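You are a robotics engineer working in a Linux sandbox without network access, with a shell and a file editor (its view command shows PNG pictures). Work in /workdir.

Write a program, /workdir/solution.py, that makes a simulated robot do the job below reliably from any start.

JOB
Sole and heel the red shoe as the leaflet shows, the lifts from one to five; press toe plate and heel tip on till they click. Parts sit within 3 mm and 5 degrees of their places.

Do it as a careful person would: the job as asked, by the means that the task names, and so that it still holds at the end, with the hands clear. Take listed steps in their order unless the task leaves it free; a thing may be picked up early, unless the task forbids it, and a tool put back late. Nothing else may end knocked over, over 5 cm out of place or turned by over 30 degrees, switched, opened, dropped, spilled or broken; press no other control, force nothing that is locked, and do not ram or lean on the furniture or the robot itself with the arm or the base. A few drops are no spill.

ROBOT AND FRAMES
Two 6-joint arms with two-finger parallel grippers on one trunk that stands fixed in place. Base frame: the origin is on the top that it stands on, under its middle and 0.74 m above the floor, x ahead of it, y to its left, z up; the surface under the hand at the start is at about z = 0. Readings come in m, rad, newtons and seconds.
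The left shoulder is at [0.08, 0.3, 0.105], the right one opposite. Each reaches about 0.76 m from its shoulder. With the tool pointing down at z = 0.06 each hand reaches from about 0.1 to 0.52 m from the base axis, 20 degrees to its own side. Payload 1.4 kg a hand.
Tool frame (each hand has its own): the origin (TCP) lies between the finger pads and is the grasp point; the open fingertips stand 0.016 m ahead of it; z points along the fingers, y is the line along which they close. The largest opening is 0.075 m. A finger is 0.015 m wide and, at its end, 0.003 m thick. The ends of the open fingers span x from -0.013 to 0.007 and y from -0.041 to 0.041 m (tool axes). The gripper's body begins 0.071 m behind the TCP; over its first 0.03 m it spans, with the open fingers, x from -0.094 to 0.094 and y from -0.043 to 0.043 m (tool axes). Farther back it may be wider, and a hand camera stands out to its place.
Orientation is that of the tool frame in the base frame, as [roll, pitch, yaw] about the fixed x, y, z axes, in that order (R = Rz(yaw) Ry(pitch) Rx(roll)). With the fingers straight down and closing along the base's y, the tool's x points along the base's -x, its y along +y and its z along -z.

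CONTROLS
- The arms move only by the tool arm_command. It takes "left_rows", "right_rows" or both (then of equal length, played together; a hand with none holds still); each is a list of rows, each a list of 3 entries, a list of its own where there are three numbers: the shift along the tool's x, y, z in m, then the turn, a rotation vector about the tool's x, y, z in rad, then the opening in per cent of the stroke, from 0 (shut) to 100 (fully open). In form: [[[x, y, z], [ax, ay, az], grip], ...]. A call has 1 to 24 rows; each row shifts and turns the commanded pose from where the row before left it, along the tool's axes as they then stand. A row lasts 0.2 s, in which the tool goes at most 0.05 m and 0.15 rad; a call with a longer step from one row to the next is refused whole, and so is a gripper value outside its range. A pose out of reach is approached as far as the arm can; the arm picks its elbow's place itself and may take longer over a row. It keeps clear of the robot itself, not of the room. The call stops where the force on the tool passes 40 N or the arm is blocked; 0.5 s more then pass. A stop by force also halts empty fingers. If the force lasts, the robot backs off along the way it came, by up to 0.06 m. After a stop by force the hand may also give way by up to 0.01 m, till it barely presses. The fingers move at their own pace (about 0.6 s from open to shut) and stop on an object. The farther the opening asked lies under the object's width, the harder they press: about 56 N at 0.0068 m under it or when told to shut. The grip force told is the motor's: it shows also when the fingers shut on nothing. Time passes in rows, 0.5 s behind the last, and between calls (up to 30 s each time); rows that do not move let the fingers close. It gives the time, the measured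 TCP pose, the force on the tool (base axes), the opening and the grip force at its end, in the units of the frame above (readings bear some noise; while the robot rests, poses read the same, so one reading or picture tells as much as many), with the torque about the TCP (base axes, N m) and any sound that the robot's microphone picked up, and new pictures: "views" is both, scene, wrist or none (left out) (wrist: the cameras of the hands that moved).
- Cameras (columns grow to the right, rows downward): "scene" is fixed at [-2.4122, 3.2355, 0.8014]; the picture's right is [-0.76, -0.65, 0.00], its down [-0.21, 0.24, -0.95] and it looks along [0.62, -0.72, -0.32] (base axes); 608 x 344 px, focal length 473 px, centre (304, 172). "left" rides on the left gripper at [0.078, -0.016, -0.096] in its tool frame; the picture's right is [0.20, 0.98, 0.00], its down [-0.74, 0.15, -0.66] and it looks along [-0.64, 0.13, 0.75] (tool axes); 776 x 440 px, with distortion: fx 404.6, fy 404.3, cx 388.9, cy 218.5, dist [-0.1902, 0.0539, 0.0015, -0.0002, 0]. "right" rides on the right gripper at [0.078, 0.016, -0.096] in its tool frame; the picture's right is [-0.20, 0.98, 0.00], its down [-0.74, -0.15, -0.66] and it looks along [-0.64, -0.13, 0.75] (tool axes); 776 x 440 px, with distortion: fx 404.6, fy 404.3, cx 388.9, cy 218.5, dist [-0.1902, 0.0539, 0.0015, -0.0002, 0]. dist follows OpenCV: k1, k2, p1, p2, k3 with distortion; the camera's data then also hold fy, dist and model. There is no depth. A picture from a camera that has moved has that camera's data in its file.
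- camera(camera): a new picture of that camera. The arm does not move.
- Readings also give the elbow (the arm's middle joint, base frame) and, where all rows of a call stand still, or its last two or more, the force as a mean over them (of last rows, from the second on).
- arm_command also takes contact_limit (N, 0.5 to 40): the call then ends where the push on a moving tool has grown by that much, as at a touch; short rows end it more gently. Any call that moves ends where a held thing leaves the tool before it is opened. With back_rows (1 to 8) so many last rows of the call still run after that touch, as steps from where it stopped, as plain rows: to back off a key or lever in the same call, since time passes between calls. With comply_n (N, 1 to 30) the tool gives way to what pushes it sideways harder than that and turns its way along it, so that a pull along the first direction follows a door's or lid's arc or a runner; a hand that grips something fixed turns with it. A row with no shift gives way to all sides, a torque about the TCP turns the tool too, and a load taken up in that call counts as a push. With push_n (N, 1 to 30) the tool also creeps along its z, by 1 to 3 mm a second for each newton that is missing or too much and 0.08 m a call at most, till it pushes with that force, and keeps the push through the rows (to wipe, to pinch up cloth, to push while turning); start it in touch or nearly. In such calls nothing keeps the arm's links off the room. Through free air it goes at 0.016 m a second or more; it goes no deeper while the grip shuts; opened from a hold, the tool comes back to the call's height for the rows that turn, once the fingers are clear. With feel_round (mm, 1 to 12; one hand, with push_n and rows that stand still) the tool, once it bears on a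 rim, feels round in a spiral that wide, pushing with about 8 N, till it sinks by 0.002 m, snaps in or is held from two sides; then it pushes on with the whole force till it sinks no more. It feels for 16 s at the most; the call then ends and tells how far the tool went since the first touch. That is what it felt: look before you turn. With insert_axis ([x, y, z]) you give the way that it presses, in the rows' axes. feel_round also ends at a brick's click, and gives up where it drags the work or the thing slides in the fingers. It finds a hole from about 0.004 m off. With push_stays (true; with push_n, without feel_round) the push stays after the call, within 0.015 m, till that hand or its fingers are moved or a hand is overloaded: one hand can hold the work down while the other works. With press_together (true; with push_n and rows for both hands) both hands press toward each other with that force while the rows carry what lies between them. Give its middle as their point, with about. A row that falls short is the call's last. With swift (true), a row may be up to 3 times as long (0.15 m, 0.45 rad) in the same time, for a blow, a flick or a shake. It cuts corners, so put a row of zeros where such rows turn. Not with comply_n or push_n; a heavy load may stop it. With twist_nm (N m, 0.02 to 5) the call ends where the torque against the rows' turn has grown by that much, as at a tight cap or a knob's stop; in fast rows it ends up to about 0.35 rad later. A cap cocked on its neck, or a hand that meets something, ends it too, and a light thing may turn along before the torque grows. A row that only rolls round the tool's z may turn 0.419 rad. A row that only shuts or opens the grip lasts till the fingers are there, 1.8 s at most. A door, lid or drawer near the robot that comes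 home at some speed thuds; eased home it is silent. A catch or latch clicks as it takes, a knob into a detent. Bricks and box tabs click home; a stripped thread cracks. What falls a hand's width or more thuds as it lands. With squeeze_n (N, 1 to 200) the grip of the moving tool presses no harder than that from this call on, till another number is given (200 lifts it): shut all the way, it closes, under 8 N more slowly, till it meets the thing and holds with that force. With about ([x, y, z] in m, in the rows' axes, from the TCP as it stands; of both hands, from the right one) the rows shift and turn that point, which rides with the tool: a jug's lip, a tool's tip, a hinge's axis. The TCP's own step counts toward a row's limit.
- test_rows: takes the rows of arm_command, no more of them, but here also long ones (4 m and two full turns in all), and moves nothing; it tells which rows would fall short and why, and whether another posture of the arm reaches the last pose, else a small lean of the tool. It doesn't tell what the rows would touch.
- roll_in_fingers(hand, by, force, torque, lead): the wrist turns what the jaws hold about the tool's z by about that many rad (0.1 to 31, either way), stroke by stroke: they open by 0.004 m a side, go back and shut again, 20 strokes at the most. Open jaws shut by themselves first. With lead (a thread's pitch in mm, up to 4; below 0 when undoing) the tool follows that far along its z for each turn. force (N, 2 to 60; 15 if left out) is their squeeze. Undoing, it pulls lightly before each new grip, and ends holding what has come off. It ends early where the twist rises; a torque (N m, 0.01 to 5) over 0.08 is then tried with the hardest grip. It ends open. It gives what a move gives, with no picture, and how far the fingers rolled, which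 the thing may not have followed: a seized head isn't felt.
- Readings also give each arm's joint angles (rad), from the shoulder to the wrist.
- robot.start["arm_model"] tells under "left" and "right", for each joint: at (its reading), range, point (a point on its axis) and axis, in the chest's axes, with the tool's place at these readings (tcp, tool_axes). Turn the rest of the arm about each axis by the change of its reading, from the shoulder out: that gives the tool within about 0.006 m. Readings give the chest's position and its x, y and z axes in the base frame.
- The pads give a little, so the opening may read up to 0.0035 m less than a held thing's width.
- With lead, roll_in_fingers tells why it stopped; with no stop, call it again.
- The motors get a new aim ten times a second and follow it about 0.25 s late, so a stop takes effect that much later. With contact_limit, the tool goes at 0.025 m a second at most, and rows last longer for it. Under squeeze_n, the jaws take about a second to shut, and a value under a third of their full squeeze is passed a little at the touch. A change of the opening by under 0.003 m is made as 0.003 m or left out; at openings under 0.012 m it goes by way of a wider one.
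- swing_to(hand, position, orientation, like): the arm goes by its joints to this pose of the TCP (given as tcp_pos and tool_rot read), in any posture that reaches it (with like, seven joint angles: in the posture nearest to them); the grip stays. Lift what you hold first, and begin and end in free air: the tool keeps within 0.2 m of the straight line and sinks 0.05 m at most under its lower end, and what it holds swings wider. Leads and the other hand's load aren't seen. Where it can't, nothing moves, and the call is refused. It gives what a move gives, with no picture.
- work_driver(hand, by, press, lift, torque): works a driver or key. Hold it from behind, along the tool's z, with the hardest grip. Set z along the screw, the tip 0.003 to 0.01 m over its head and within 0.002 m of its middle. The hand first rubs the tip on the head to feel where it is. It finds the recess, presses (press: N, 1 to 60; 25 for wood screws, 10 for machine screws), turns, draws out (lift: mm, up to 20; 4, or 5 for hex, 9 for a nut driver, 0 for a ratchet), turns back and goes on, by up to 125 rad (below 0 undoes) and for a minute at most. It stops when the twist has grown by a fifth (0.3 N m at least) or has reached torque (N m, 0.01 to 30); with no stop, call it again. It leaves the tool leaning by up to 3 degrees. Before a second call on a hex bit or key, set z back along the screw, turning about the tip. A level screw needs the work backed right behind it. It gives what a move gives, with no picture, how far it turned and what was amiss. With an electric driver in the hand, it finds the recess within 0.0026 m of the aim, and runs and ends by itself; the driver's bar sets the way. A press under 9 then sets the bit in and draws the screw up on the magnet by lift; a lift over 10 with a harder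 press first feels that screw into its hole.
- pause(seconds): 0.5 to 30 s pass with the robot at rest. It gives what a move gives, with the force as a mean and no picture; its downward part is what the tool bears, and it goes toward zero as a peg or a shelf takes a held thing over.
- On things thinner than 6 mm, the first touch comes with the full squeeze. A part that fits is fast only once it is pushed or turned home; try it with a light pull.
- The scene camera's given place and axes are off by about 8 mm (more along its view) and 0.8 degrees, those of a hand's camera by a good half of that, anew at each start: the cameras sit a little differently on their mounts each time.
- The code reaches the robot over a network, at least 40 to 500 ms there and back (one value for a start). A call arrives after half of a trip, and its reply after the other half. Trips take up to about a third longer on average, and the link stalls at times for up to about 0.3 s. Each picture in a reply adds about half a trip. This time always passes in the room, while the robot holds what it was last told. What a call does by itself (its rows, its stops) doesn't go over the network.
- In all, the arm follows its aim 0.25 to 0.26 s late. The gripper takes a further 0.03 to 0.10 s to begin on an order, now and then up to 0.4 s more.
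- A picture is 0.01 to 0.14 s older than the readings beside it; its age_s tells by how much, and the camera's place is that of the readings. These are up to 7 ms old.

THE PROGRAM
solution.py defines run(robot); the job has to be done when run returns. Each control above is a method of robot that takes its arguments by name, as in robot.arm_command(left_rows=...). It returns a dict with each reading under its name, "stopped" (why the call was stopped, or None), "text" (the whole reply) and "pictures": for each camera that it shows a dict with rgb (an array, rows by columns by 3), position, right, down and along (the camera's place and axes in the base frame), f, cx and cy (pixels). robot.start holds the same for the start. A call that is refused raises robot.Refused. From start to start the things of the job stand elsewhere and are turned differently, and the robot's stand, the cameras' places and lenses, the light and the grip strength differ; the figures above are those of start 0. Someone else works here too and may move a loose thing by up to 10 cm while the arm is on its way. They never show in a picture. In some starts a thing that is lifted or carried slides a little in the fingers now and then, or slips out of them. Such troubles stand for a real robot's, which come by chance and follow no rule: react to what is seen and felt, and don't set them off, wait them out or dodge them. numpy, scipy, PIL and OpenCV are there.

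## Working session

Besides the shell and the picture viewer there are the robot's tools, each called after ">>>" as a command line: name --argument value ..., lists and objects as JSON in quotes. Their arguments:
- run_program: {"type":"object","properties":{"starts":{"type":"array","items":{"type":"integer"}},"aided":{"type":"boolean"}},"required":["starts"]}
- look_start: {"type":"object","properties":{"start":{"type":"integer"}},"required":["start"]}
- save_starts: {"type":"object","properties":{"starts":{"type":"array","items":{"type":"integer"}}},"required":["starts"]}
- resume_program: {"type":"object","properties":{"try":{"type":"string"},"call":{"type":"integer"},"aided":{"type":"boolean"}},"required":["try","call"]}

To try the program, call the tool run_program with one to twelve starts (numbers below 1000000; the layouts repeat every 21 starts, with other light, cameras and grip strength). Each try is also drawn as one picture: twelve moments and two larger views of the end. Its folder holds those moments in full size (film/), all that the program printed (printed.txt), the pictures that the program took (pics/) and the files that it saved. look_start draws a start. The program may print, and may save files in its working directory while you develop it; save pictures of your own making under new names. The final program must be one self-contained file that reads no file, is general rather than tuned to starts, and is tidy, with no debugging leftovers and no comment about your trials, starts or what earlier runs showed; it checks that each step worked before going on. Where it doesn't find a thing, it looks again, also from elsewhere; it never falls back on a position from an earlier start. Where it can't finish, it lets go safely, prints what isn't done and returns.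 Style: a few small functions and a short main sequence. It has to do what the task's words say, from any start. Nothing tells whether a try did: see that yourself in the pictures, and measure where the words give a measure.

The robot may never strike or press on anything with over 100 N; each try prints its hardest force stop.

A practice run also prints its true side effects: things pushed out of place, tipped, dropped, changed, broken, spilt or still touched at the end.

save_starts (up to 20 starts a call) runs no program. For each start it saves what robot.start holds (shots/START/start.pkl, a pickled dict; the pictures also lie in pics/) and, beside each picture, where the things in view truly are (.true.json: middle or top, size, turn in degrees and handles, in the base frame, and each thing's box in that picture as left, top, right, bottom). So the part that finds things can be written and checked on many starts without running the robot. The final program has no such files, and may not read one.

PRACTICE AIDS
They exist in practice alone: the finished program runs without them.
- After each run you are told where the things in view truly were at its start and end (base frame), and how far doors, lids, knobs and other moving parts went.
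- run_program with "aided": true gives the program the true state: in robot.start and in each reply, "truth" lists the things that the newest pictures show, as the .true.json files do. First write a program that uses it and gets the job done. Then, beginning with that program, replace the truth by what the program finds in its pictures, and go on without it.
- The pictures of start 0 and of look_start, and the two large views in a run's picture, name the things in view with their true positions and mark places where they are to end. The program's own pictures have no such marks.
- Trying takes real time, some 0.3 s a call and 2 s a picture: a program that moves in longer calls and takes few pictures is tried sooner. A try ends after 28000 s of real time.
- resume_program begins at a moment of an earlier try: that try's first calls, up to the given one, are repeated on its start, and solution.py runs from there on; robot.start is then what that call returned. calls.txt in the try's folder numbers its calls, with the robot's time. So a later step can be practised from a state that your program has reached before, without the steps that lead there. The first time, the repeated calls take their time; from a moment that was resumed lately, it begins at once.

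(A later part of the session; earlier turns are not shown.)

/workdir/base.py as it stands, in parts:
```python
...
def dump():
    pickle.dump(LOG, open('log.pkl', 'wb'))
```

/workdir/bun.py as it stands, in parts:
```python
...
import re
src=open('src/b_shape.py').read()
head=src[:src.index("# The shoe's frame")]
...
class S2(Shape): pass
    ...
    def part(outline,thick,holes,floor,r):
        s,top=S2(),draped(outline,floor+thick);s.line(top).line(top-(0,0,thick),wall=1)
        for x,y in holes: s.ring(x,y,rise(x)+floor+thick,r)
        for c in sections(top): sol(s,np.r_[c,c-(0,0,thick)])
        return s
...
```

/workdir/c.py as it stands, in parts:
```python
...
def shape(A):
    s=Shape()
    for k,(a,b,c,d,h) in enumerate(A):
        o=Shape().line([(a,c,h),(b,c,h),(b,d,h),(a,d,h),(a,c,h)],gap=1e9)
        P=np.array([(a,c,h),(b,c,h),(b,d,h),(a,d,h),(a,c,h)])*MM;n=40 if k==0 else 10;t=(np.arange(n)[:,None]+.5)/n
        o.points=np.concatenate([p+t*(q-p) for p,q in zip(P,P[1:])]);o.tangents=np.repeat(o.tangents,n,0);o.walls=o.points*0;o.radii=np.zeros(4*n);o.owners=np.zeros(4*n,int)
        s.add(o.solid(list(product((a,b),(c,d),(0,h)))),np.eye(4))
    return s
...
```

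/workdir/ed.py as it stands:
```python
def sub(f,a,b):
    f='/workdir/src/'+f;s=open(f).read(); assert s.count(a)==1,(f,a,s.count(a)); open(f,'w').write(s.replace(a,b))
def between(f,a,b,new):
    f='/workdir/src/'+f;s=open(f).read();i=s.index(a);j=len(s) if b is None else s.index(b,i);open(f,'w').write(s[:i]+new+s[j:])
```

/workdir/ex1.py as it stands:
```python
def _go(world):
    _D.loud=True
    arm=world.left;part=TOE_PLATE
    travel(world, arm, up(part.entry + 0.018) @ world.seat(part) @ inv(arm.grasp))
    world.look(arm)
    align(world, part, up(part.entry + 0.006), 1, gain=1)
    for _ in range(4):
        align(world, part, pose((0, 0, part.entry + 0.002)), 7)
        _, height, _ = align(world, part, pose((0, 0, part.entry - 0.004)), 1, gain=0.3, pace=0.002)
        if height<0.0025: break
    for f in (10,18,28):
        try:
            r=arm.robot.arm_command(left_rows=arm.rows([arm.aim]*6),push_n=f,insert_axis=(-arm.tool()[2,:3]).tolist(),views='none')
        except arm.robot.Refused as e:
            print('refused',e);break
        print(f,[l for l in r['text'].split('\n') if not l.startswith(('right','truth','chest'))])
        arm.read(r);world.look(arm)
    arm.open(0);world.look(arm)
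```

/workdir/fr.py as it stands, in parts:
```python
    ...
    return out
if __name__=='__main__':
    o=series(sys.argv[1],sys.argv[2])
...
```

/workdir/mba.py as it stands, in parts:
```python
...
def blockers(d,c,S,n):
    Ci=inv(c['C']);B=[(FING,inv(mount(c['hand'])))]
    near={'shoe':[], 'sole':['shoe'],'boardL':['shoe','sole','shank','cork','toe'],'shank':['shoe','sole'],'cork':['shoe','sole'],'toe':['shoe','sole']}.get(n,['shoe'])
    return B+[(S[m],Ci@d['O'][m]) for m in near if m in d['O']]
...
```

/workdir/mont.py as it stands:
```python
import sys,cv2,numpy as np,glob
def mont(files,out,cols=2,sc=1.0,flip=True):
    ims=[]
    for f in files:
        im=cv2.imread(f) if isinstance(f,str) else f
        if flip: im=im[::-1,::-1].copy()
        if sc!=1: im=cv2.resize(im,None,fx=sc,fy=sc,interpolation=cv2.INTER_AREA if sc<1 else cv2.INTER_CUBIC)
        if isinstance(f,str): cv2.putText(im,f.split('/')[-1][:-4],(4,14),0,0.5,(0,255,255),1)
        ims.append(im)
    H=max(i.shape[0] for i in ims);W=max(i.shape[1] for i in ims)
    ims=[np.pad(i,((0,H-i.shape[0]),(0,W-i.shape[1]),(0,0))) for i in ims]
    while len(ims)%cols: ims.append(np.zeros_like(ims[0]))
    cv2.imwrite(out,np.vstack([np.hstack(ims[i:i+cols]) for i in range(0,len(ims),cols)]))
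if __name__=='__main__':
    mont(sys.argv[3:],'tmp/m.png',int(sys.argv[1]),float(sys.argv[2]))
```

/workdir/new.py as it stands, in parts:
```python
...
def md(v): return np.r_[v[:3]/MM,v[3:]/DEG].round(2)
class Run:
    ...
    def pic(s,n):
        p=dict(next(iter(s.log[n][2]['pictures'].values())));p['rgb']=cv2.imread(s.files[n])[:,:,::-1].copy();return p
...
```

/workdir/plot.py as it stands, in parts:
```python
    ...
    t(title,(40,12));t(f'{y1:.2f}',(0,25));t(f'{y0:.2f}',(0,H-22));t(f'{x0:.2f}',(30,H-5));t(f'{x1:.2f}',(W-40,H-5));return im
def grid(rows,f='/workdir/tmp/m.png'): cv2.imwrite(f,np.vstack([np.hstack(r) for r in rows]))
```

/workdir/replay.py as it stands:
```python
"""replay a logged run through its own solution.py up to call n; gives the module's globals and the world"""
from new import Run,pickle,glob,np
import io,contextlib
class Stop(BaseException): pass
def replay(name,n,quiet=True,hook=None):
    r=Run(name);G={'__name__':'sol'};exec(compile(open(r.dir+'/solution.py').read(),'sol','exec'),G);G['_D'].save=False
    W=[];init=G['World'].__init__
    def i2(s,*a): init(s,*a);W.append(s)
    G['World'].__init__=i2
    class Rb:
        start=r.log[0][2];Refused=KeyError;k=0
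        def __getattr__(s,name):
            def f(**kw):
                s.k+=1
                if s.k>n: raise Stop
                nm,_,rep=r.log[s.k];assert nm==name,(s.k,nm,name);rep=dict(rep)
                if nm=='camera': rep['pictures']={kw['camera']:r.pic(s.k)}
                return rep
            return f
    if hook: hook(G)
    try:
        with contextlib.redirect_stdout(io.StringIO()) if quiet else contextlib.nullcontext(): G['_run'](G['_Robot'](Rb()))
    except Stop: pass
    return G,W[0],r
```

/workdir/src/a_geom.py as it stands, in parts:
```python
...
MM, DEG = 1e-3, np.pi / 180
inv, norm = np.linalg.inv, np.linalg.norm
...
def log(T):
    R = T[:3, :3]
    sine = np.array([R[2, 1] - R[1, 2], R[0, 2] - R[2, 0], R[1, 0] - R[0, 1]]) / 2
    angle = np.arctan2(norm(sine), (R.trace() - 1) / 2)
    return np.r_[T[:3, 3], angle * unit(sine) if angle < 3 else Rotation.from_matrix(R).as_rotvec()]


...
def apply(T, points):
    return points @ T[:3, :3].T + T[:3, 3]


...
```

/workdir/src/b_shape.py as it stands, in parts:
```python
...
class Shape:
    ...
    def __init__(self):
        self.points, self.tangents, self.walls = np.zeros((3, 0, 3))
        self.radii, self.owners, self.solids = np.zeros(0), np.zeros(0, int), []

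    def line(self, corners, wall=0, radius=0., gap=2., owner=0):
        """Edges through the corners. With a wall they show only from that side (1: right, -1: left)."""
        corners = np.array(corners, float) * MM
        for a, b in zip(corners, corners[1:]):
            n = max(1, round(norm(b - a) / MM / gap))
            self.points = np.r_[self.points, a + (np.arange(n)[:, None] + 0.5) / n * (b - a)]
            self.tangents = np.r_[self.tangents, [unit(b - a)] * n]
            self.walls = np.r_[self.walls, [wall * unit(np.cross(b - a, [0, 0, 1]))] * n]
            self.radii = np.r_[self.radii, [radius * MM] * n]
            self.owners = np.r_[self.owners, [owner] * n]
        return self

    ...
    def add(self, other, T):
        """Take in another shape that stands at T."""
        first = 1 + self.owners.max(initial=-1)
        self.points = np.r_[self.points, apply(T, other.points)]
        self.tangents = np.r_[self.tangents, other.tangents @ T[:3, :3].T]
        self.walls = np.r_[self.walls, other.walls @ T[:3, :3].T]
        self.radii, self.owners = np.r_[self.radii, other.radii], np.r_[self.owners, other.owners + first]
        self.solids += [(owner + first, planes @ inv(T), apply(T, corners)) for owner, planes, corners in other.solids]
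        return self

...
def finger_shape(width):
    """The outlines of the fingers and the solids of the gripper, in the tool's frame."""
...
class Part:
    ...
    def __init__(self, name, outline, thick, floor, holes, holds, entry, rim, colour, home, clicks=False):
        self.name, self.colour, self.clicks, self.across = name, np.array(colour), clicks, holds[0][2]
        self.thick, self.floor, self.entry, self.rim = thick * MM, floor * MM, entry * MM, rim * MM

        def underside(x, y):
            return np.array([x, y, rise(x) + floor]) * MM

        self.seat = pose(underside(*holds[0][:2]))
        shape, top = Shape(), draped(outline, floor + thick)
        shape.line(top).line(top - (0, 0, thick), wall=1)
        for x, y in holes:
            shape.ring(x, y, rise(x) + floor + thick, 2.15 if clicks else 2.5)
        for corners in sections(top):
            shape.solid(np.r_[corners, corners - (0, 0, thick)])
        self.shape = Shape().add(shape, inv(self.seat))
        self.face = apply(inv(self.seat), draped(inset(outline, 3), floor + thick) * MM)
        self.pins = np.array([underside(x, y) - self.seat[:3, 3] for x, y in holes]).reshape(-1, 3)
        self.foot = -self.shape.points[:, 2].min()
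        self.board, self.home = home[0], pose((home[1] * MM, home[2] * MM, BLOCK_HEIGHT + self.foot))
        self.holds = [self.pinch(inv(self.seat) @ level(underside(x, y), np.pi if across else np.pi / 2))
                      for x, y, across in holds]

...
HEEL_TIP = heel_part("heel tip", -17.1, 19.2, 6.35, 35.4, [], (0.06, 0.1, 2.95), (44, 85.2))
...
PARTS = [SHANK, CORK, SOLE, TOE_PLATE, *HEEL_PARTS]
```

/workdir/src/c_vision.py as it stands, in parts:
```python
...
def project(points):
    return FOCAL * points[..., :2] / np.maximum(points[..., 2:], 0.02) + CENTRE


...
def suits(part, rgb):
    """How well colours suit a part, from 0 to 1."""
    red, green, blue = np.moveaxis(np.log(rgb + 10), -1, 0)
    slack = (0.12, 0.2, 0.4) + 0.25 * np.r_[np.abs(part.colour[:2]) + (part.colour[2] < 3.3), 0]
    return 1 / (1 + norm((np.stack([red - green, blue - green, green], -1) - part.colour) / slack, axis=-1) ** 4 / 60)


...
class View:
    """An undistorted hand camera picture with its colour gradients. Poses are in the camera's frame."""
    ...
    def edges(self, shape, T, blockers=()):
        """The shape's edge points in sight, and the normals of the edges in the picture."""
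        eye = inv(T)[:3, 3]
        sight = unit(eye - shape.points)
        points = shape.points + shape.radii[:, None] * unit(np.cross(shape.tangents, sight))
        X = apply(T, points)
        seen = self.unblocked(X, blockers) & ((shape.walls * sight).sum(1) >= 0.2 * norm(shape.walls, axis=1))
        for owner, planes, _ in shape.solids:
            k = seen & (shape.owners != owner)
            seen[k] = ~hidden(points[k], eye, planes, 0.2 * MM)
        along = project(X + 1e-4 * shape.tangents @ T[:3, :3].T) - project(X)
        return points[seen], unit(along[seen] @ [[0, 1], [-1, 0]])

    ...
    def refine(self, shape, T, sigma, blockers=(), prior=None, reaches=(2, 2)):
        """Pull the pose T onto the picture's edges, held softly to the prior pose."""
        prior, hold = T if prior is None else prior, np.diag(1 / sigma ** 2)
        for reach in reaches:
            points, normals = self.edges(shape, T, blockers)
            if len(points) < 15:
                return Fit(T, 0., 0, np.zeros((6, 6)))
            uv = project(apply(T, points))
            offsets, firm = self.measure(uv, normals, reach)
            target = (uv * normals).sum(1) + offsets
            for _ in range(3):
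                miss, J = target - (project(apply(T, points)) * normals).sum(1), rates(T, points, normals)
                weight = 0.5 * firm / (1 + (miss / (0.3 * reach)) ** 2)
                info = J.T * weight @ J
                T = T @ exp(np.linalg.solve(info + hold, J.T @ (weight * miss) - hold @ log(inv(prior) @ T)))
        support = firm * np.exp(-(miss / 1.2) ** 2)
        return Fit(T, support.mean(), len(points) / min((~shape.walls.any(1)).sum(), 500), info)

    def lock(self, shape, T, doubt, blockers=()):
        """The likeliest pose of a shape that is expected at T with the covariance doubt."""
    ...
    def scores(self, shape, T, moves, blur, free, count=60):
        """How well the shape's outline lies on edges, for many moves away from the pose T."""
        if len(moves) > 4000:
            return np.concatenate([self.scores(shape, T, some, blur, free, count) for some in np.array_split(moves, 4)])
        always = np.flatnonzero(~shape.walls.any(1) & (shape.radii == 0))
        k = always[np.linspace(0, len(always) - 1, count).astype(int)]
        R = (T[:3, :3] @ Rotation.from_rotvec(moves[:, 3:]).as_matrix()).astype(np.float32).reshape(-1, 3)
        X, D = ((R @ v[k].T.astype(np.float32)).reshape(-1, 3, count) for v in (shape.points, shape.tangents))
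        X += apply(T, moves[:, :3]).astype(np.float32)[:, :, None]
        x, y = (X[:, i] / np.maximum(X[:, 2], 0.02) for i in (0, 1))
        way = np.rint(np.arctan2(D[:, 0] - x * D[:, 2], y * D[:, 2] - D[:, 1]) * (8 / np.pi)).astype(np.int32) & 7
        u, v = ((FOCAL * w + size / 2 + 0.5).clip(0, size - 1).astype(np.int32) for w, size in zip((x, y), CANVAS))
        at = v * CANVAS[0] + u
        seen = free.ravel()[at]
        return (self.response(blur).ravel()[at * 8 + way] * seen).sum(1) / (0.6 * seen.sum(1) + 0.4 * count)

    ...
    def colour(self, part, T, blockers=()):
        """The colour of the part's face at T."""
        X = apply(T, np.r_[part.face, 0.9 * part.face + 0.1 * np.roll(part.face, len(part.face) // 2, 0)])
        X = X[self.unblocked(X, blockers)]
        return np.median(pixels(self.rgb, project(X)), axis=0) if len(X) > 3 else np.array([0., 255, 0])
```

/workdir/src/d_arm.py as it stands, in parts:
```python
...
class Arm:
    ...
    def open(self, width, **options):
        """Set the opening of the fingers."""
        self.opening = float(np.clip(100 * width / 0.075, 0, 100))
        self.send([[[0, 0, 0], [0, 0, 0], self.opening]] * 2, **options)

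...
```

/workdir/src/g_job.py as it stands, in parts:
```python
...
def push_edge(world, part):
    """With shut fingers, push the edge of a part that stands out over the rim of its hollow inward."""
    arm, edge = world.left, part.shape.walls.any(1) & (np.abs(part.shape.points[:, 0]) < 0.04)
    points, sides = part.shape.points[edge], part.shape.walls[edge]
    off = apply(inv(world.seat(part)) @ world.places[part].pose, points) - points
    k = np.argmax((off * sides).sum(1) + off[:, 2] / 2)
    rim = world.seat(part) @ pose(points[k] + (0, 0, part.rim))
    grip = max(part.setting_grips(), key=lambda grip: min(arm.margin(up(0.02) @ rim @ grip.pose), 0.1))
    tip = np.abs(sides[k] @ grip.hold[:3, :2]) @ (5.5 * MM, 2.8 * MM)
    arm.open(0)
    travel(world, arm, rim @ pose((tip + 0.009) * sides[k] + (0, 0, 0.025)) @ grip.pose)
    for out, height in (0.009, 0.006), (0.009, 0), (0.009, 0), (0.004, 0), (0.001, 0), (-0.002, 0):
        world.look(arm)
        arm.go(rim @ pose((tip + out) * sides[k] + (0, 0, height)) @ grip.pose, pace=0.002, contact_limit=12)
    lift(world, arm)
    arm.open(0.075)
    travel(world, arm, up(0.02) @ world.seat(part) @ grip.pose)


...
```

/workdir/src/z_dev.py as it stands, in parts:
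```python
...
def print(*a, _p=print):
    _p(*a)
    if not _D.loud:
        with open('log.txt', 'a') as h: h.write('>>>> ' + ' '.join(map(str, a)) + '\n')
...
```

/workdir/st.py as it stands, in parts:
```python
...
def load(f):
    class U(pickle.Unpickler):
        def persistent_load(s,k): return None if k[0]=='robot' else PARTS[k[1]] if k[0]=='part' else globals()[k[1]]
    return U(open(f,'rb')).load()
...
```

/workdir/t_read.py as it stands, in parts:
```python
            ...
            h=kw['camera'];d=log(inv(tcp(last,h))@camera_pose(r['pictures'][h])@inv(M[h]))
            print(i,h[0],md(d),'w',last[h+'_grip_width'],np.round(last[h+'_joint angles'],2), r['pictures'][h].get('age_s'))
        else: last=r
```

```bash
cd /workdir; grep -n -A75 "fit_part heel tip" runs/019_start14/log.txt | cut -c1-170 | sed -n 1,75p | grep -v "look r" ; echo; grep -n -A60 "fit_part heel tip" runs/020_start8/log.txt | cut -c1-170 | grep -E "held|check|insert|pick"; grep -n "squeeze" -r old_src old_src2 | cut -c1-220; grep -l "squeeze_n" runs/*/solution.py
```

```text
456:[596 717s] fit_part heel tip
457-[596 717s] advance heel tip
458-[596 717s] confirm heel tip
460-[599 723s]    confirm -> True
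461-[599 723s] choose_grip heel tip
462-[600 723s]   grip right tilt 15 [ 0.1 -0.   0.   0.   0.  90. ] (np.float64(0.0668245), False) at [ 443.9 -218.6   20.8   -0.2    0.9 -100.8]
463-[600 723s] pick right heel tip  
468-[613 736s]   held 0.67/1.2 moved [0.3 0.3 0.4 0.  0.  0. ] w 0.0528
470-[613 736s] set_down right
471-[616 744s]     check 0.45/1.1 False [-0.   0.4  0.2 -0.1  0.1 -0. ]
472-[616 744s]     check 0.61/1.1 True [  0.6   1.5  14.7 -31.4   8.   -0.5]
473-[616 744s]   held 0.57/1.2 moved [  0.3   1.3  14.4 -31.5   8.   -0.6] w 0.0528
475-[618 748s]    !! stopped in row 3 (right hand): the force on the tool changed by as much as  []
476-[618 748s] let_go right
478-[622 751s]    advance -> False
479-[622 751s] advance heel tip
480-[622 751s] confirm heel tip
481-[626 761s]   look l heelt:0.76/1.4 loc [-0. -0. -0.] F [-1.2 -0.4  1.3] 
482-[626 761s]    confirm -> True
483-[626 761s] choose_grip heel tip
484-[627 761s]   grip left tilt 15 [ 0.1 -0.   0.   0.   0.  90. ] (np.float64(0.0668245), True) at [205.3 114.4   8.4   0.2  -0.  -76.1]
485-[627 761s] pick left heel tip  
486-[630 767s]   look l heelt:0.63/1.3 loc [0.4 0.3 0.1] F [-0.6 -1.5  1.7] 
487-[632 770s]   look l heelt:0.89/1.3 loc [ 0.1  0.  -0.2] F [-0.1 -0.4  1.3] 
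488-[635 772s]   look l heelt:0.88/1.3 loc [ 0.1  0.  -0. ] F [-1.4 -0.6  2.8] 
489-[637 774s]   look l heelt:0.88/1.3 loc [ 0.  0. -0.] F [-0.3  0.9  5. ] 
490-[640 777s]   held 0.73/1.1 moved [ 0.3 -0.1 -0.1  0.2 -0.  -0.3] w 0.052
491-[640 777s]   look l  loc [0. 0. 0.] F [-1.4  0.1 -2.9] 
492-[640 777s] insert heel tip
493-[642 782s]   look l shoe:0.61/0.7 loc [0.2 0.1 0.2] F [-3.   1.1 -2. ]  seat [ 2.4 -2.  19.7 -0.6 -0.1 -0.3] T[ 1.6 -2.4 20.7] yaw 0 tilt 1
494-[644 784s]   held 0.74/1.1 moved [-0.4 -0.   0.  -0.1 -0.  -0. ] w 0.0541
495-[644 784s]   look l shoe:0.63/0.7 loc [0.2 0.2 0.2] F [ 1.2 -1.  -1. ]  seat [-0.6 -0.2 10.  -0.4  0.  -0.2] T[-0.4 -1.4 11.7] yaw 0 tilt 1
496-[646 786s]   look l shoe:0.64/0.7 loc [0.  0.  0.2] F [ 2.  -0.7  2.2]  seat [-1.1  0.3 10.4 -0.   0.  -0.2] T[-1.4 -0.4 11.7] yaw 0 tilt 0
497-[646 786s] thread heel tip
498-[648 787s]   look l shoe:0.63/0.7 loc [ 0.  -0.1  0.3] F [1.2 0.4 0.7]  seat [ 0.   1.   7.4  0.2  0.1 -0.3] T[-0.4 -0.4  8.7] yaw 0 tilt 0
499-[650 788s]   look l shoe:0.64/0.7 loc [ 0.1 -0.2  0.3] F [ 0.8 -0.3  1.4]  seat [-0.3  0.5  6.3 -0.1  0.  -0.1] T[-0.4 -0.4  7.7] yaw 0 tilt 0
500-[652 790s]   look l shoe:0.65/0.8 loc [0.1 0.1 0.3] F [ 4.2 -2.2  2.1]  seat [-0.3 -0.6  4.2  0.  -0.   0.1] T[-0.4 -1.4  5.7] yaw 0 tilt 0
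501-[654 791s]   look l shoe:0.66/0.8 loc [0.1 0.4 0.3] F [-1.9  1.2 -0.2]  seat [ 0.3 -0.   5.4  0.3 -0.1  0. ] T[-0.4 -0.4  6.7] yaw 0 tilt 0
502-[656 793s]   look l shoe:0.67/0.8 loc [-0.   0.1  0.3] F [1.7 0.8 0.5]  seat [ 0.1  0.1  0.9  0.1 -0.   0.1] T[ 0.6 -0.4  2.7] yaw 0 tilt 0
503-[657 804s]    !! stopped in row 3 (left hand): it sank and bears again, or is held from two  ['the left tool went since the first touch: [-0.0004, 0.0002, -0.0013]', 
504-[657 804s]    thread -> True
505-[657 804s] let_go left
506-[660 809s] inspect heel tip
507-[661 809s]     check 0.75/1.3 False [-0.1  0.  -0.1 -0.  -0.   0.6]
508-[661 809s]   inspected heel tip True [-0.1  0.  -0.1 -0.  -0.   0.6] [ 0.6 -0.4  0.7] yaw 1 tilt 0
509-[661 809s]    advance -> True
510-[661 809s] recover
511->>>> cpu 90

515-[692 933s] pick right heel tip  
520-[705 947s]     check 0.59/1.1 False [ 0.3 -0.1  0.   0.2 -0.  -0.3]
521-[705 947s]     check 0.59/1.1 False [ 0.3 -0.1  0.   0.2 -0.  -0.3]
522-[705 947s]   held 0.59/1.1 moved [ 0.3 -0.1  0.   0.2 -0.  -0.3] w 0.052
525-[708 954s]   held 0.68/1.1 moved [-0.   0.  -0.1  0.   0.1 -0.3] w 0.052
537-[718 971s] pick left heel tip  
542-[731 987s]   held 0.71/1.1 moved [ 0.2 -0.1 -0.2  0.1 -0.  -0.3] w 0.0527
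544-[731 987s] insert heel tip
553-[746 1014s]    !! stopped in row 3 (left hand): it sank and bears again, or is held from two  ['the left tool went since the first touch: [-0.0001, 0.0002, -0.0012]',
557-[750 1017s]     check 0.78/1.4 False [-0.1  0.2 -0.1 -0.  -0.  -0. ]
old_src2/g_job.py:123:    arm.open(0, squeeze_n=10 if part is HEEL_TIP else 200)
old_src2/g_job.py:176:        arm.open(0, squeeze_n=200)
runs/012_start2/solution.py
runs/013_start2/solution.py
runs/014_start2/solution.py
runs/015_start2/solution.py
runs/016_start2/solution.py
runs/016_start3/solution.py
runs/017_start14/solution.py
runs/018_start14/solution.py
runs/019_start13/solution.py
runs/019_start14/solution.py
runs/019_start2/solution.py
runs/020_start1/solution.py
runs/020_start13/solution.py
runs/020_start2/solution.py
runs/020_start6/solution.py
runs/020_start7/solution.py
runs/020_start8/solution.py
runs/021_start1/solution.py
```

```bash
cd /workdir; python - <<'E'
from new import *
R=Run('020_start6')
def crop(n,box,sc=3):
    im=cv2.imread(f'{R.dir}/o{n:03d}.jpg')[::-1,::-1];x0,y0,x1,y1=box
    im=cv2.resize(im[y0:y1,x0:x1],None,fx=sc,fy=sc,interpolation=cv2.INTER_CUBIC);cv2.putText(im,str(n),(4,20),0,.7,(0,255,255),2);return im
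def raw(n,box,sc=3):
    im=(View(R.pic(n)).rgb/255)**.55*255;im=im.astype(np.uint8)[::-1,::-1,::-1];x0,y0,x1,y1=box
    return cv2.resize(im[y0:y1,x0:x1],None,fx=sc,fy=sc,interpolation=cv2.INTER_CUBIC)
b=(370,220,620,380)
mont([f(n,b,2) for f in (crop,raw) for n in (734,736,738)]+[f(n,b,2) for f in (crop,raw) for n in (749,879,883)],'tmp/m.png',3,1,False)
E
```

```text
(no output)
```

View /workdir/tmp/m.png

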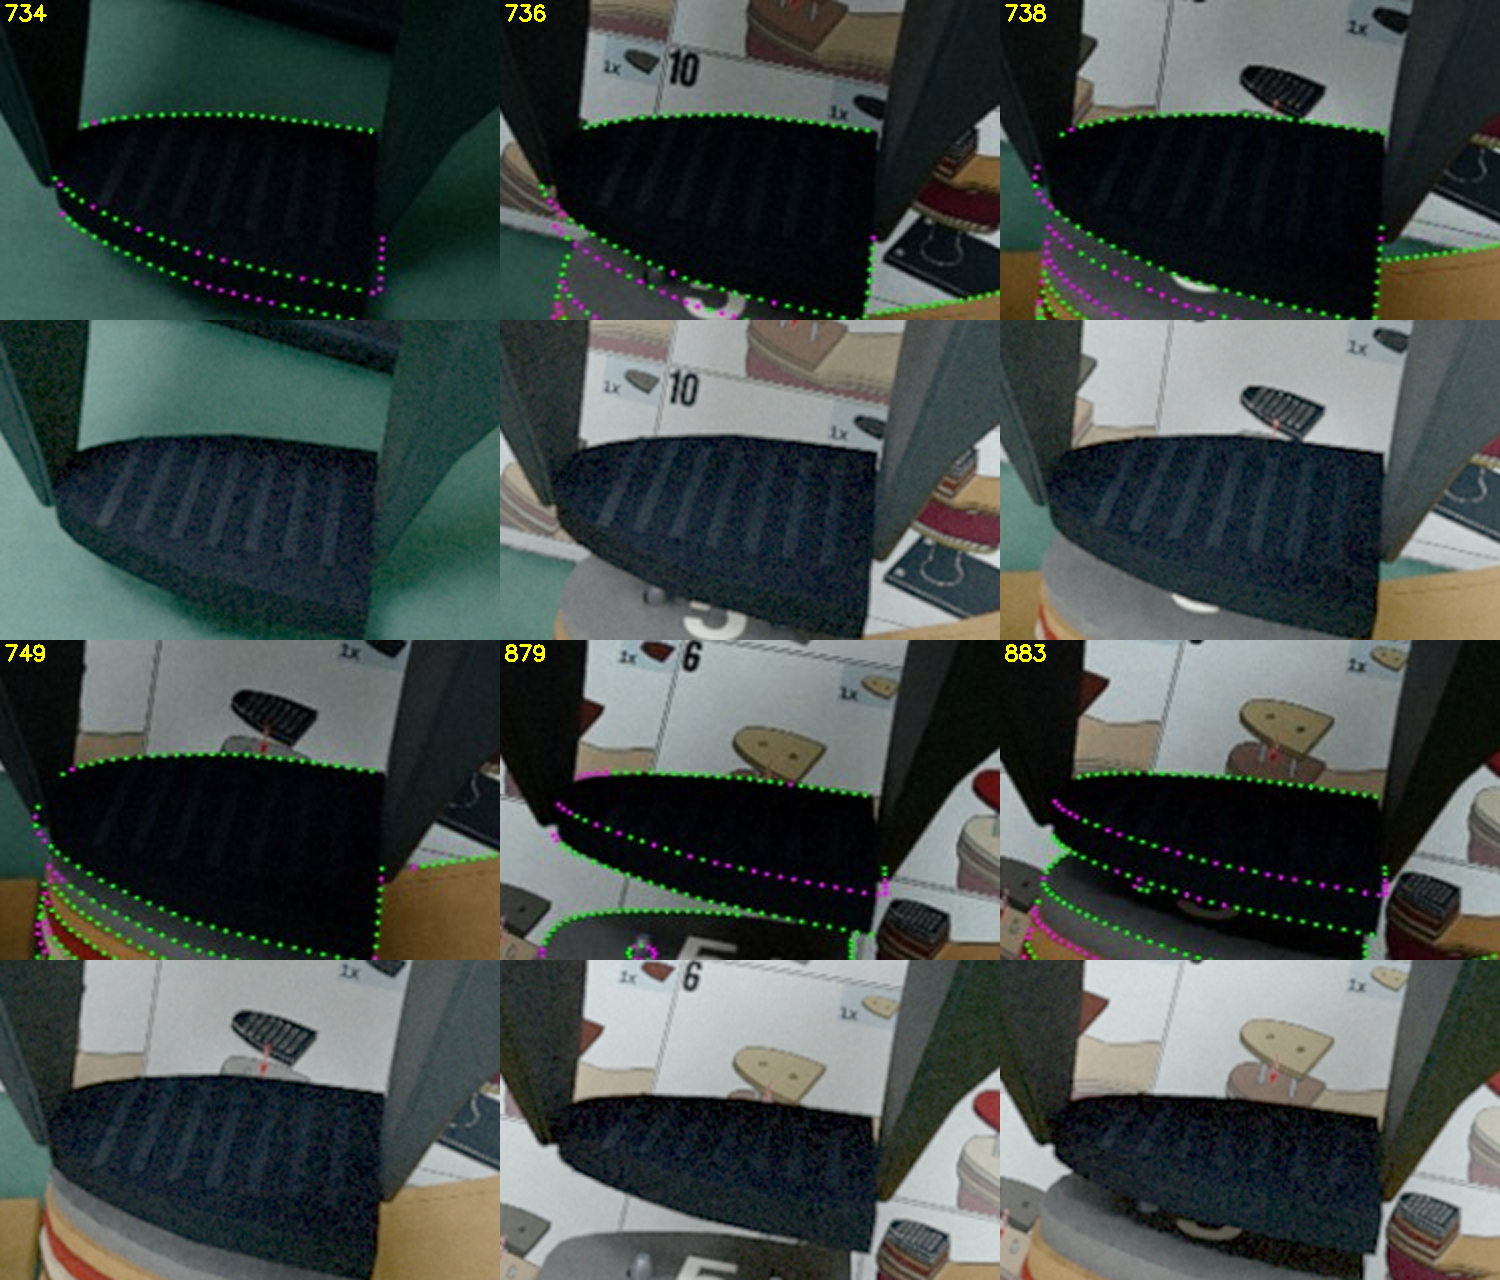

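```bash
cd /workdir; cat > cr.py <<'E'
from new import *
def crop(R,n,box,sc=3):
    im=cv2.imread(f'{R.dir}/o{n:03d}.jpg')[::-1,::-1];x0,y0,x1,y1=box
    im=cv2.resize(im[y0:y1,x0:x1],None,fx=sc,fy=sc,interpolation=cv2.INTER_CUBIC);cv2.putText(im,str(n),(4,20),0,.7,(0,255,255),2);return im
def raw(R,n,box,sc=3,g=.8):
    im=(View(R.pic(n)).rgb/255)**g*255;im=im.astype(np.uint8)[::-1,::-1,::-1];x0,y0,x1,y1=box
    return cv2.resize(im[y0:y1,x0:x1],None,fx=sc,fy=sc,interpolation=cv2.INTER_CUBIC)
if __name__=='__main__':
    R=Run(sys.argv[1]);b=eval(sys.argv[2]);sc=float(sys.argv[3]);ns=list(map(int,sys.argv[4:]))
    mont([f(R,n,b,sc) for f in (crop,raw) for n in ns],'tmp/m.png',len(ns),1,False)
E
python cr.py 020_start13 "(400,220,560,440)" 2.4 51 53 107 111
```

```text
(no output)
```

View /workdir/tmp/m.png

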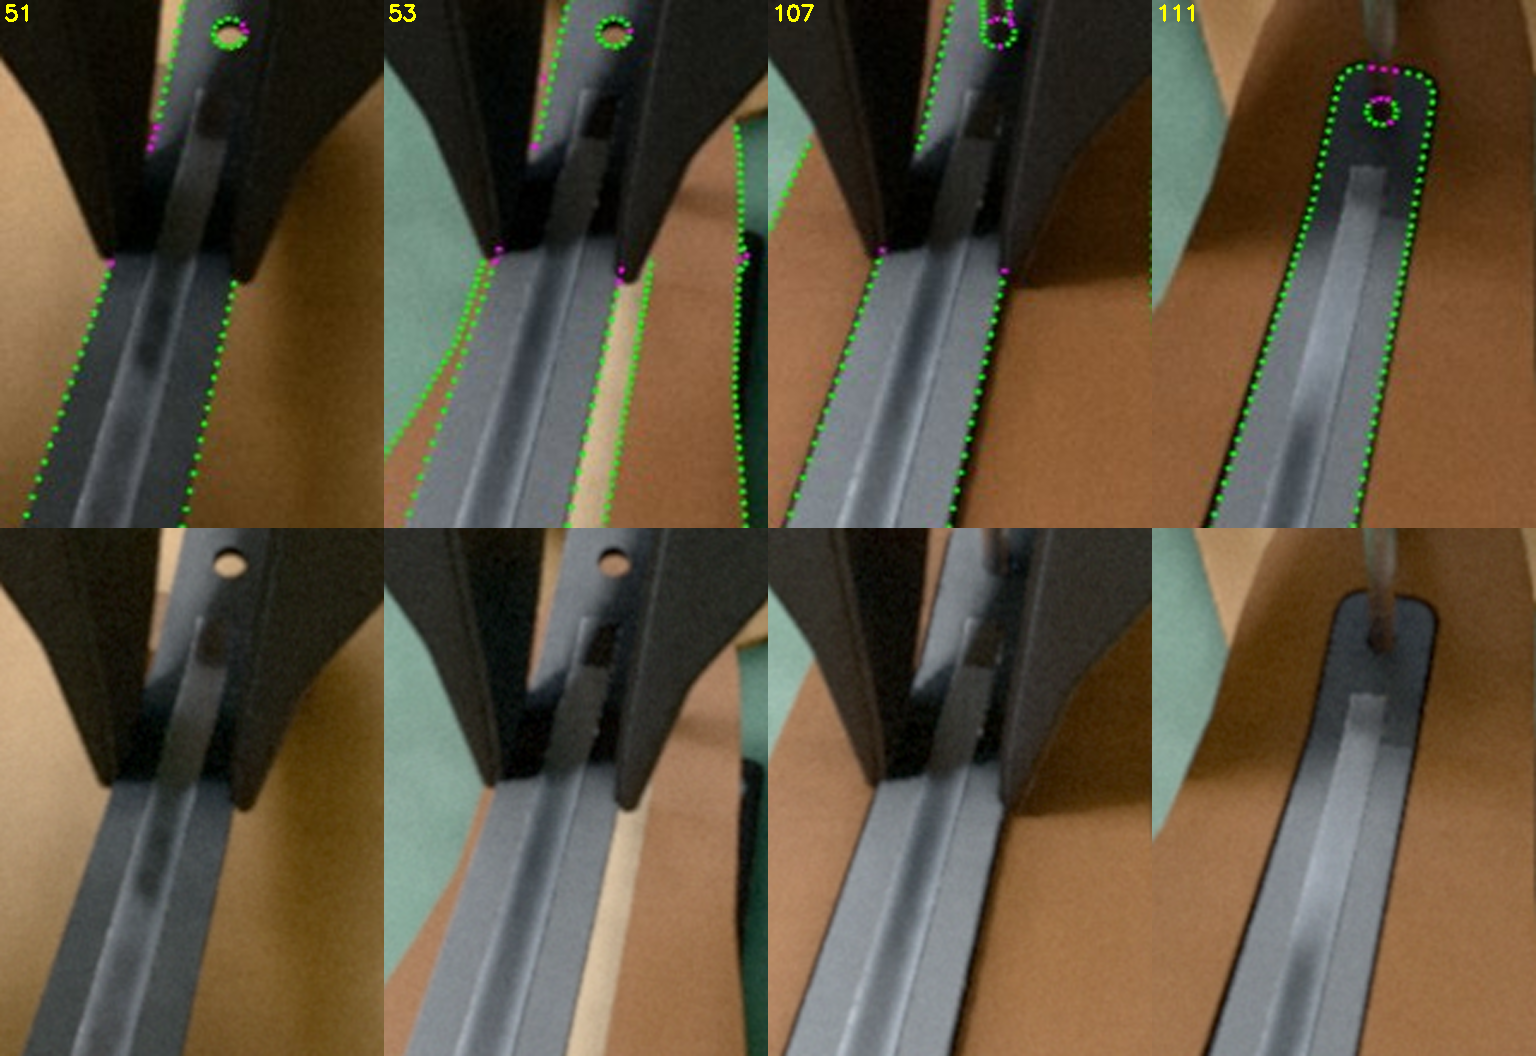

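```bash
cd /workdir; cat > mkchk.py <<'E'
from replay import *
import sys
for name in sys.argv[1:]:
    out=[]
    def hook(G):
        ck=G['View'].check;D=G['_D']
        G['_say']=lambda *a:None
        def c2(view,shape,T,tight,wide):
            fit,moved=ck(view,shape,T,tight,wide)
            p=[p for p in G['PARTS'] if p.shape is shape][0]
            out.append(dict(run=name,n=D.n,part=G['PARTS'].index(p),T=T,tight=tight,wide=wide,insp=D.insp,fit=fit.pose,support=fit.support,moved=moved,mount=view.blockers[0][1],width=[v for k,v in [l for l in D.log if l[0]=='arm_command'][-1][2].items() if k==D.log[-1][1]['camera']+'_grip_width'][0],truth=G['_terr'](p) if p in D.truth else ''))
            return fit,moved
        G['View'].check=c2
    try: replay(name,5000,hook=hook)
    except Exception as e: print(name,repr(e))
    pickle.dump(out,open(f'tmp/chk_{name}.pkl','wb'));print(name,len(out))
E
export OMP_NUM_THREADS=1; (time python mkchk.py 019_start13 019_start14 020_start1 020_start13 ) 2>&1 | tail -8 & (python mkchk.py 020_start6 020_start7 020_start8 2>&1 | tail); wait
```

```text
019_start13 30
019_start14 113
020_start1 108
020_start13 30

real	5m12.806s
user	4m49.705s
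sys	0m18.418s
020_start6 251
020_start7 143
020_start8 187
```

```bash
cd /workdir; cp -r src old_src3; python - <<'E'
from ed import *
sub('b_shape.py','''        self.radii, self.owners, self.solids = np.zeros(0), np.zeros(0, int), []

    def line(self, corners, wall=0, radius=0., gap=2., owner=0):
        """Edges through the corners. With a wall they show only from that side (1: right, -1: left)."""''','''        self.radii, self.slants, self.owners, self.solids = np.zeros(0), np.zeros(0), np.zeros(0, int), []

    def line(self, corners, wall=0, slant=0.2, radius=0., gap=2., owner=0):
        """Edges through the corners. With a wall (1: right, -1: left) they show only while it faces the eye by slant."""''')
sub('b_shape.py','''            self.radii = np.r_[self.radii, [radius * MM] * n]
''','''            self.radii = np.r_[self.radii, [radius * MM] * n]
            self.slants = np.r_[self.slants, [slant * abs(wall)] * n]
''')
sub('b_shape.py','''        self.radii, self.owners = np.r_[self.radii, other.radii], np.r_[self.owners, other.owners + first]
''','''        self.radii, self.slants = np.r_[self.radii, other.radii], np.r_[self.slants, other.slants]
        self.owners = np.r_[self.owners, other.owners + first]
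''')
sub('b_shape.py','''        shape.line(top).line(top - (0, 0, thick), wall=1)
''','''        self.black = colour[2] < 3.3
        shape.line(top, wall=-1 if self.black else 0, slant=-0.2).line(top - (0, 0, thick), wall=1)
''')
sub('c_vision.py','''(part.colour[2] < 3.3)''','''part.black''')
sub('c_vision.py',''' >= 0.2 * norm(shape.walls, axis=1))''',''' >= shape.slants)''')
sub('c_vision.py','''min((~shape.walls.any(1)).sum(), 500)''','''min((shape.slants <= 0).sum(), 500)''')
sub('c_vision.py','''np.flatnonzero(~shape.walls.any(1) & (shape.radii == 0))''','''np.flatnonzero((shape.slants <= 0) & (shape.radii == 0))''')
sub('g_job.py','''part.shape.walls.any(1) & (np.abs''','''(part.shape.slants > 0) & (np.abs''')
E
cat > t_chk.py <<'E'
from new import *
for f in sorted(glob.glob('tmp/chk_*.pkl')):
    L=pickle.load(open(f,'rb'));R=Run(L[0]['run'])
    for d in L:
        p=PARTS[d['part']]
        if not(d['moved'] or d['insp'] or (p is HEEL_TIP and d['n']%5==0)): continue
        if d['run']=='020_start6' and 737<d['n']<850: continue
        v=View(R.pic(d['n']));v.blockers=[(finger_shape(d['width']),d['mount'])];T=d['T'];shape=p.shape
        near, far = (v.refine(shape, v.lock(shape, T, np.diag(s ** 2)), s, prior=T) for s in (d['tight'],d['wide']))
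        pts,nr=v.edges(shape,near.pose);ap=np.abs(((project(apply(far.pose,pts))-project(apply(near.pose,pts)))*nr).sum(1))
        if d['moved'] or far.support>near.support+.04 or p is HEEL_TIP or near.support<.7:
            print(d['run'],d['n'],p.name,'insp' if d['insp'] else 'held',d['moved'],f'{near.support:.2f} {far.support:.2f} rms {np.sqrt((ap**2).mean()):.1f} q80 {np.quantile(ap,.8):.1f}',md(log(inv(T)@far.pose)).round(1),d['truth'])
E
OMP_NUM_THREADS=1 python t_chk.py | cut -c1-170
```

```text
019_start13 46 shank held True 0.75 0.86 rms 0.5 q80 0.6 [ 0.1  0.3  1.4 -0.5 -1.2  0. ] [ 0.7 -1.4 60.4] yaw 0 tilt 1
019_start13 87 shank insp False 0.85 0.90 rms 0.3 q80 0.3 [-0.1  0.2  1.  -0.7 -1.2 -0.1] [-0.3  0.6  0.4] yaw 0 tilt 0
019_start13 122 cork filler insp True 0.55 0.71 rms 7.6 q80 12.7 [-3.3 -0.3  2.3  0.6  4.4 -0.4] [-2.9 -0.6  2.4] yaw 0 tilt 5
019_start14 46 shank held True 0.76 0.85 rms 0.4 q80 0.5 [ 0.1  0.3  1.3  0.  -1.3  0.5] [-1.3 -1.4 64.4] yaw 0 tilt 1
019_start14 124 sole held True 0.61 0.75 rms 1.8 q80 0.9 [ 0.6 -0.  -0.2  0.5  1.8 -0.3] [ 1.  -0.   9.8] yaw 0 tilt 1
019_start14 596 lift 5 insp False 0.68 0.68 rms 0.2 q80 0.3 [-0.1 -1.1 -0.   0.4 -0.2 -0.2] [ 0.1 -0.4  0.1] yaw 0 tilt 0
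019_start14 616 heel tip held True 0.55 0.38 rms 48.6 q80 71.2 [ -2.2   1.7  16.4 -32.3  10.4   0.7] [  84.6 -130.4 -112.3] yaw 15 tilt 0
019_start14 640 heel tip held False 0.79 0.71 rms 5.9 q80 8.8 [-0.5 -1.3 -0.4  6.  -1.6 -2.5] [  82.6 -122.4 -135.3] yaw 13 tilt 0
019_start14 650 heel tip held False 0.86 0.58 rms 6.1 q80 9.6 [-0.2 -2.8  0.6  5.9  0.7 -0.3] [-0.4 -0.4  7.7] yaw 0 tilt 0
019_start14 661 heel tip insp False 0.90 0.92 rms 0.1 q80 0.1 [-0.2  0.2 -0.3  0.   0.1  0.8] [ 0.6 -0.4  0.7] yaw 1 tilt 0
020_start1 61 shank held True 0.77 0.86 rms 0.4 q80 0.6 [ 0.1  0.4  1.  -0.1 -1.4  0. ] [-0.3 -2.4 44.4] yaw 0 tilt 1
020_start1 75 shank held True 0.79 0.87 rms 0.4 q80 0.4 [-0.1 -0.2 -0.9  0.8  1.   0.1] [ 0.7 -0.4  3.4] yaw 0 tilt 2
020_start1 93 shank insp False 0.86 0.92 rms 0.3 q80 0.4 [ 0.  -0.3  1.2 -0.1 -1.3  0.2] [-0.3 -0.4  0.4] yaw 0 tilt 0
020_start1 149 sole held True 0.48 0.88 rms 3.8 q80 4.5 [ 1.1 -0.1  0.2  0.6  3.  -0.1] [-1.  -3.  55.8] yaw 1 tilt 4
020_start1 234 toe plate held True 0.73 0.82 rms 0.5 q80 0.7 [-0.   0.3  0.  -1.3  0.3  0.7] [1.2 0.6 7.2] yaw 0 tilt 0
020_start1 245 toe plate held True 0.76 0.87 rms 0.5 q80 0.8 [-0.1  0.2 -0.1 -1.5  0.3  0.1] [-0.8 -2.4  4.2] yaw 1 tilt 2
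020_start1 281 toe plate held True 0.69 0.88 rms 0.7 q80 1.1 [-0.1 -0.1 -0.  -1.8  0.7  0.3] [ 0.2 -0.4  7.2] yaw 0 tilt 2
020_start1 305 toe plate held True 0.72 0.84 rms 0.6 q80 0.8 [-0.1  0.   0.3 -1.6  0.5  0.1] [ 0.2 -0.4  2.2] yaw 0 tilt 3
020_start1 324 toe plate held True 0.38 0.83 rms 5.7 q80 8.2 [ 0.   0.1  0.3 -4.3  0.5 -0.4] [-0.8 -0.4  3.2] yaw -1 tilt 5
020_start1 343 toe plate held True 0.12 0.88 rms 19.8 q80 26.4 [ -0.1  -0.2   0.4 -21.2   1.8   0.2] [ 1.2  2.6 10.2] yaw 0 tilt 22
020_start13 53 shank held True 0.75 0.83 rms 0.4 q80 0.5 [ 0.3  0.4  1.4 -0.1 -1.2  0.4] [-3.3 -1.4 61.4] yaw 0 tilt 1
020_start13 111 shank insp True 0.81 0.91 rms 0.4 q80 0.3 [-0.1  0.2  1.4 -0.6 -1.6  0.3] [-0.3 -0.4  0.4] yaw 0 tilt 0
020_start6 49 shank held True 0.78 0.87 rms 0.4 q80 0.5 [ 0.5  0.4  1.4 -0.2 -1.1  0. ] [-279.2 -113.4  -76.6] yaw 15 tilt 0
020_start6 233 toe plate held True 0.79 0.90 rms 0.5 q80 0.7 [-0.   0.3  0.4 -1.3  0.6  1.5] [-0.8 -0.4  4.2] yaw 1 tilt 2
020_start6 702 heel tip held True 0.62 0.61 rms 6.7 q80 10.4 [-0.3 -2.2  0.3  8.2  3.2  3.2] [ 323.6   18.6 -116.3] yaw 17 tilt 0
020_start6 705 heel tip held False 0.81 0.89 rms 0.3 q80 0.2 [ 0.1  0.8 -0.8  1.   1.   1.4] [  87.6 -132.4 -110.3] yaw 16 tilt 1
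020_start6 736 heel tip held True 0.70 0.67 rms 5.5 q80 7.9 [-0.7 -0.9 -0.4  5.5 -1.4 -1.9] [-0.4 -2.4 23.7] yaw 1 tilt 1
020_start6 885 heel tip held False 0.78 0.71 rms 12.1 q80 18.9 [-0.9 -4.9 -0.8  9.5  1.8  3.8] [-0.4  0.6  5.7] yaw 1 tilt 0
020_start6 890 heel tip held False 0.69 0.68 rms 13.7 q80 21.4 [-0.7 -4.9 -1.2 10.5  0.7  1.6] [-1.4  1.6  5.7] yaw 1 tilt 1
020_start6 890 heel tip held False 0.69 0.53 rms 22.5 q80 34.9 [ -9.3   3.8   2.8 -19.9  -1.9  15.8] [-1.4  1.6  5.7] yaw 1 tilt 1
020_start6 903 heel tip insp False 0.90 0.57 rms 10.5 q80 17.0 [-0.2 -3.1 -1.2 11.6  2.7  0.8] [ 0.6 -0.4  0.7] yaw 0 tilt 0
020_start7 69 shank held True 0.76 0.86 rms 0.8 q80 1.0 [-0.2  0.2  1.2 -0.3 -1.2 -0.1] [ -0.3 -50.4  38.4] yaw 0 tilt 1
020_start7 85 shank insp False 0.89 0.93 rms 0.2 q80 0.3 [-0.  -0.2  1.1 -0.2 -1.2  0.3] [ -0.3 -50.4   0.4] yaw 0 tilt 0
020_start7 153 sole held True 0.33 0.88 rms 5.3 q80 7.6 [-0.5 -0.   0.3  0.3  4.  -0.2] [  0.  -52.   34.8] yaw 0 tilt 4
020_start7 271 toe plate held True 0.70 0.79 rms 0.4 q80 0.4 [ 0.2  1.2  0.  -0.1  0.8  1.8] [-130.8 -205.4 -142.8] yaw 6 tilt 180
020_start7 279 toe plate held True 0.63 0.79 rms 0.9 q80 1.3 [-0.   0.8  0.3 -0.6 -3.6  0.3] [  1.2 -50.4   9.2] yaw 0 tilt 180
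020_start7 285 toe plate held True 0.49 0.83 rms 1.3 q80 1.8 [ 0.2 -0.   1.2 -2.  -4.2 -0.3] [  2.2 -49.4   9.2] yaw -1 tilt 179
020_start7 294 toe plate held True 0.67 0.82 rms 0.7 q80 0.8 [ 0.  -0.   0.3 -2.   0.   0.3] [  2.2 -49.4   9.2] yaw 0 tilt 178
020_start7 308 toe plate held True 0.71 0.84 rms 0.6 q80 0.8 [-0.   0.1  0.2 -1.6  0.5  0.2] [  2.2 -50.4   9.2] yaw 0 tilt 178
020_start7 315 toe plate held True 0.75 0.83 rms 0.4 q80 0.6 [ 0.   0.1  0.1 -1.3  0.4  0.2] [  2.2 -49.4   9.2] yaw 0 tilt 178
020_start7 331 toe plate held True 0.65 0.81 rms 0.7 q80 1.1 [ 0.1 -0.2  0.3 -1.6  1.3  0. ] [  1.2 -49.4  10.2] yaw 0 tilt 177
020_start7 343 toe plate held True 0.51 0.79 rms 1.0 q80 1.4 [ 0.  -0.5  0.3  2.1 -0.  -0.4] [  1.2 -51.4  10.2] yaw -1 tilt 177
020_start7 400 toe plate held True 0.65 0.85 rms 0.8 q80 1.0 [-0.1  0.2  0.4 -1.8 -0.8  0.7] [  2.2 -48.4   7.2] yaw 0 tilt 1
020_start7 495 toe plate held True 0.40 0.90 rms 7.4 q80 10.6 [-0.2  0.4  0.5 -5.9  2.   1.1] [ -0.8 -50.4   3.2] yaw 0 tilt 7
020_start7 514 toe plate held True 0.78 0.89 rms 0.5 q80 0.6 [ 0.  -0.4  0.1 -1.7  0.3  0.1] [  0.2 -51.4   4.2] yaw 0 tilt 3
020_start8 53 shank held True 0.74 0.87 rms 0.4 q80 0.5 [ 0.6  0.4  0.9 -0.3 -1.5 -0. ] [ 0.7 -2.4 46.4] yaw 0 tilt 1
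020_start8 300 toe plate held True 0.41 0.78 rms 1.8 q80 2.6 [-0.1 -0.   0.6 -3.6  1.6  0.4] [-0.8 -4.4  5.2] yaw 0 tilt 5
020_start8 705 heel tip held False 0.65 0.66 rms 4.6 q80 6.9 [-0.2 -0.7 -0.8  6.1  2.2  2.5] [ 335.6  103.6 -116.3] yaw 12 tilt 0
020_start8 705 heel tip held False 0.65 0.70 rms 5.1 q80 7.9 [ 0.5 -0.3 -1.   7.2 -0.5 -2.3] [ 335.6  103.6 -116.3] yaw 12 tilt 0
020_start8 735 heel tip held False 0.86 0.65 rms 2.2 q80 3.3 [ 0.6 -0.3 -0.4  3.3 -1.  -2.5] [-0.4 -0.4 11.7] yaw 1 tilt 0
020_start8 745 heel tip held False 0.82 0.80 rms 3.4 q80 5.3 [-0.2 -2.   0.6  3.2  0.5  0.2] [ 0.6 -0.4  1.7] yaw 0 tilt 0
020_start8 750 heel tip insp False 0.86 0.87 rms 0.2 q80 0.2 [-0.1  0.4 -0.3 -0.2  0.  -0. ] [ 0.6 -0.4  0.7] yaw 0 tilt 0
```

```bash
cd /workdir; python - <<'E'
from cr import *
a=cv2.imread('runs/020_start7/film/07_328s.png');print(a.shape)
h,w=a.shape[:2]
a=cv2.resize(a[int(h*.15):,int(w*.42):int(w*.95)],None,fx=2.2*608/w,fy=2.2*608/w,interpolation=cv2.INTER_CUBIC)
R=Run('020_start7')
cams=[n for n in R.files if 214<n<275];print(cams)
mont([a,raw(R,219,(90,40,870,500),1),raw(R,259 if 259 in cams else cams[-6],(380,200,620,400),3),raw(R,208,(380,200,620,400),3)],'tmp/m.png',2,1,False)
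st=R.log[0][2];print(st['arm_model']['left'])
E
```

```text
(400, 640, 3)
[219, 221, 226, 228, 231, 233, 236, 240, 246, 251, 255, 257, 260, 262, 264, 266, 268, 271, 273]
{'at': [0.00436, 0.43494, 0.0, 1.26449, 1.4378, 1.56591, 0.00785], 'range': [[-2.58309, 3.01942], [-1.53589, 2.05949], [0.0, 0.0], [0.03491, 3.05433], [-1.53589, 1.53589], [0.03491, 3.10669], [-2.05949, 2.05949]], 'point': [[0.06, 0.3, -0.0409], [0.08, 0.2999, 0.0], [0.08, 0.2999, 0.0], [0.1912, 0.2994, 0.2395], [0.4419, 0.2983, 0.2675], [0.4817, 0.2982, 0.1937], [0.4424, 0.2982, 0.1582]], 'axis': [[0.0, 0.0, -1.0], [0.0043, 1.0, 0.0], [0.0, 0.0, 0.0], [0.0043, 1.0, 0.0], [0.0043, 1.0, 0.0], [1.0, -0.0043, 0.0043], [-0.0042, 0.0049, 1.0]], 'slides': [False, False, False, False, False, False, False], 'tcp': [0.3989, 0.2974, 0.027], 'tool_axes': [[-1.0, -0.0035, -0.0042], [-0.0035, 1.0, -0.005], [0.0042, -0.0049, -1.0]]}
```

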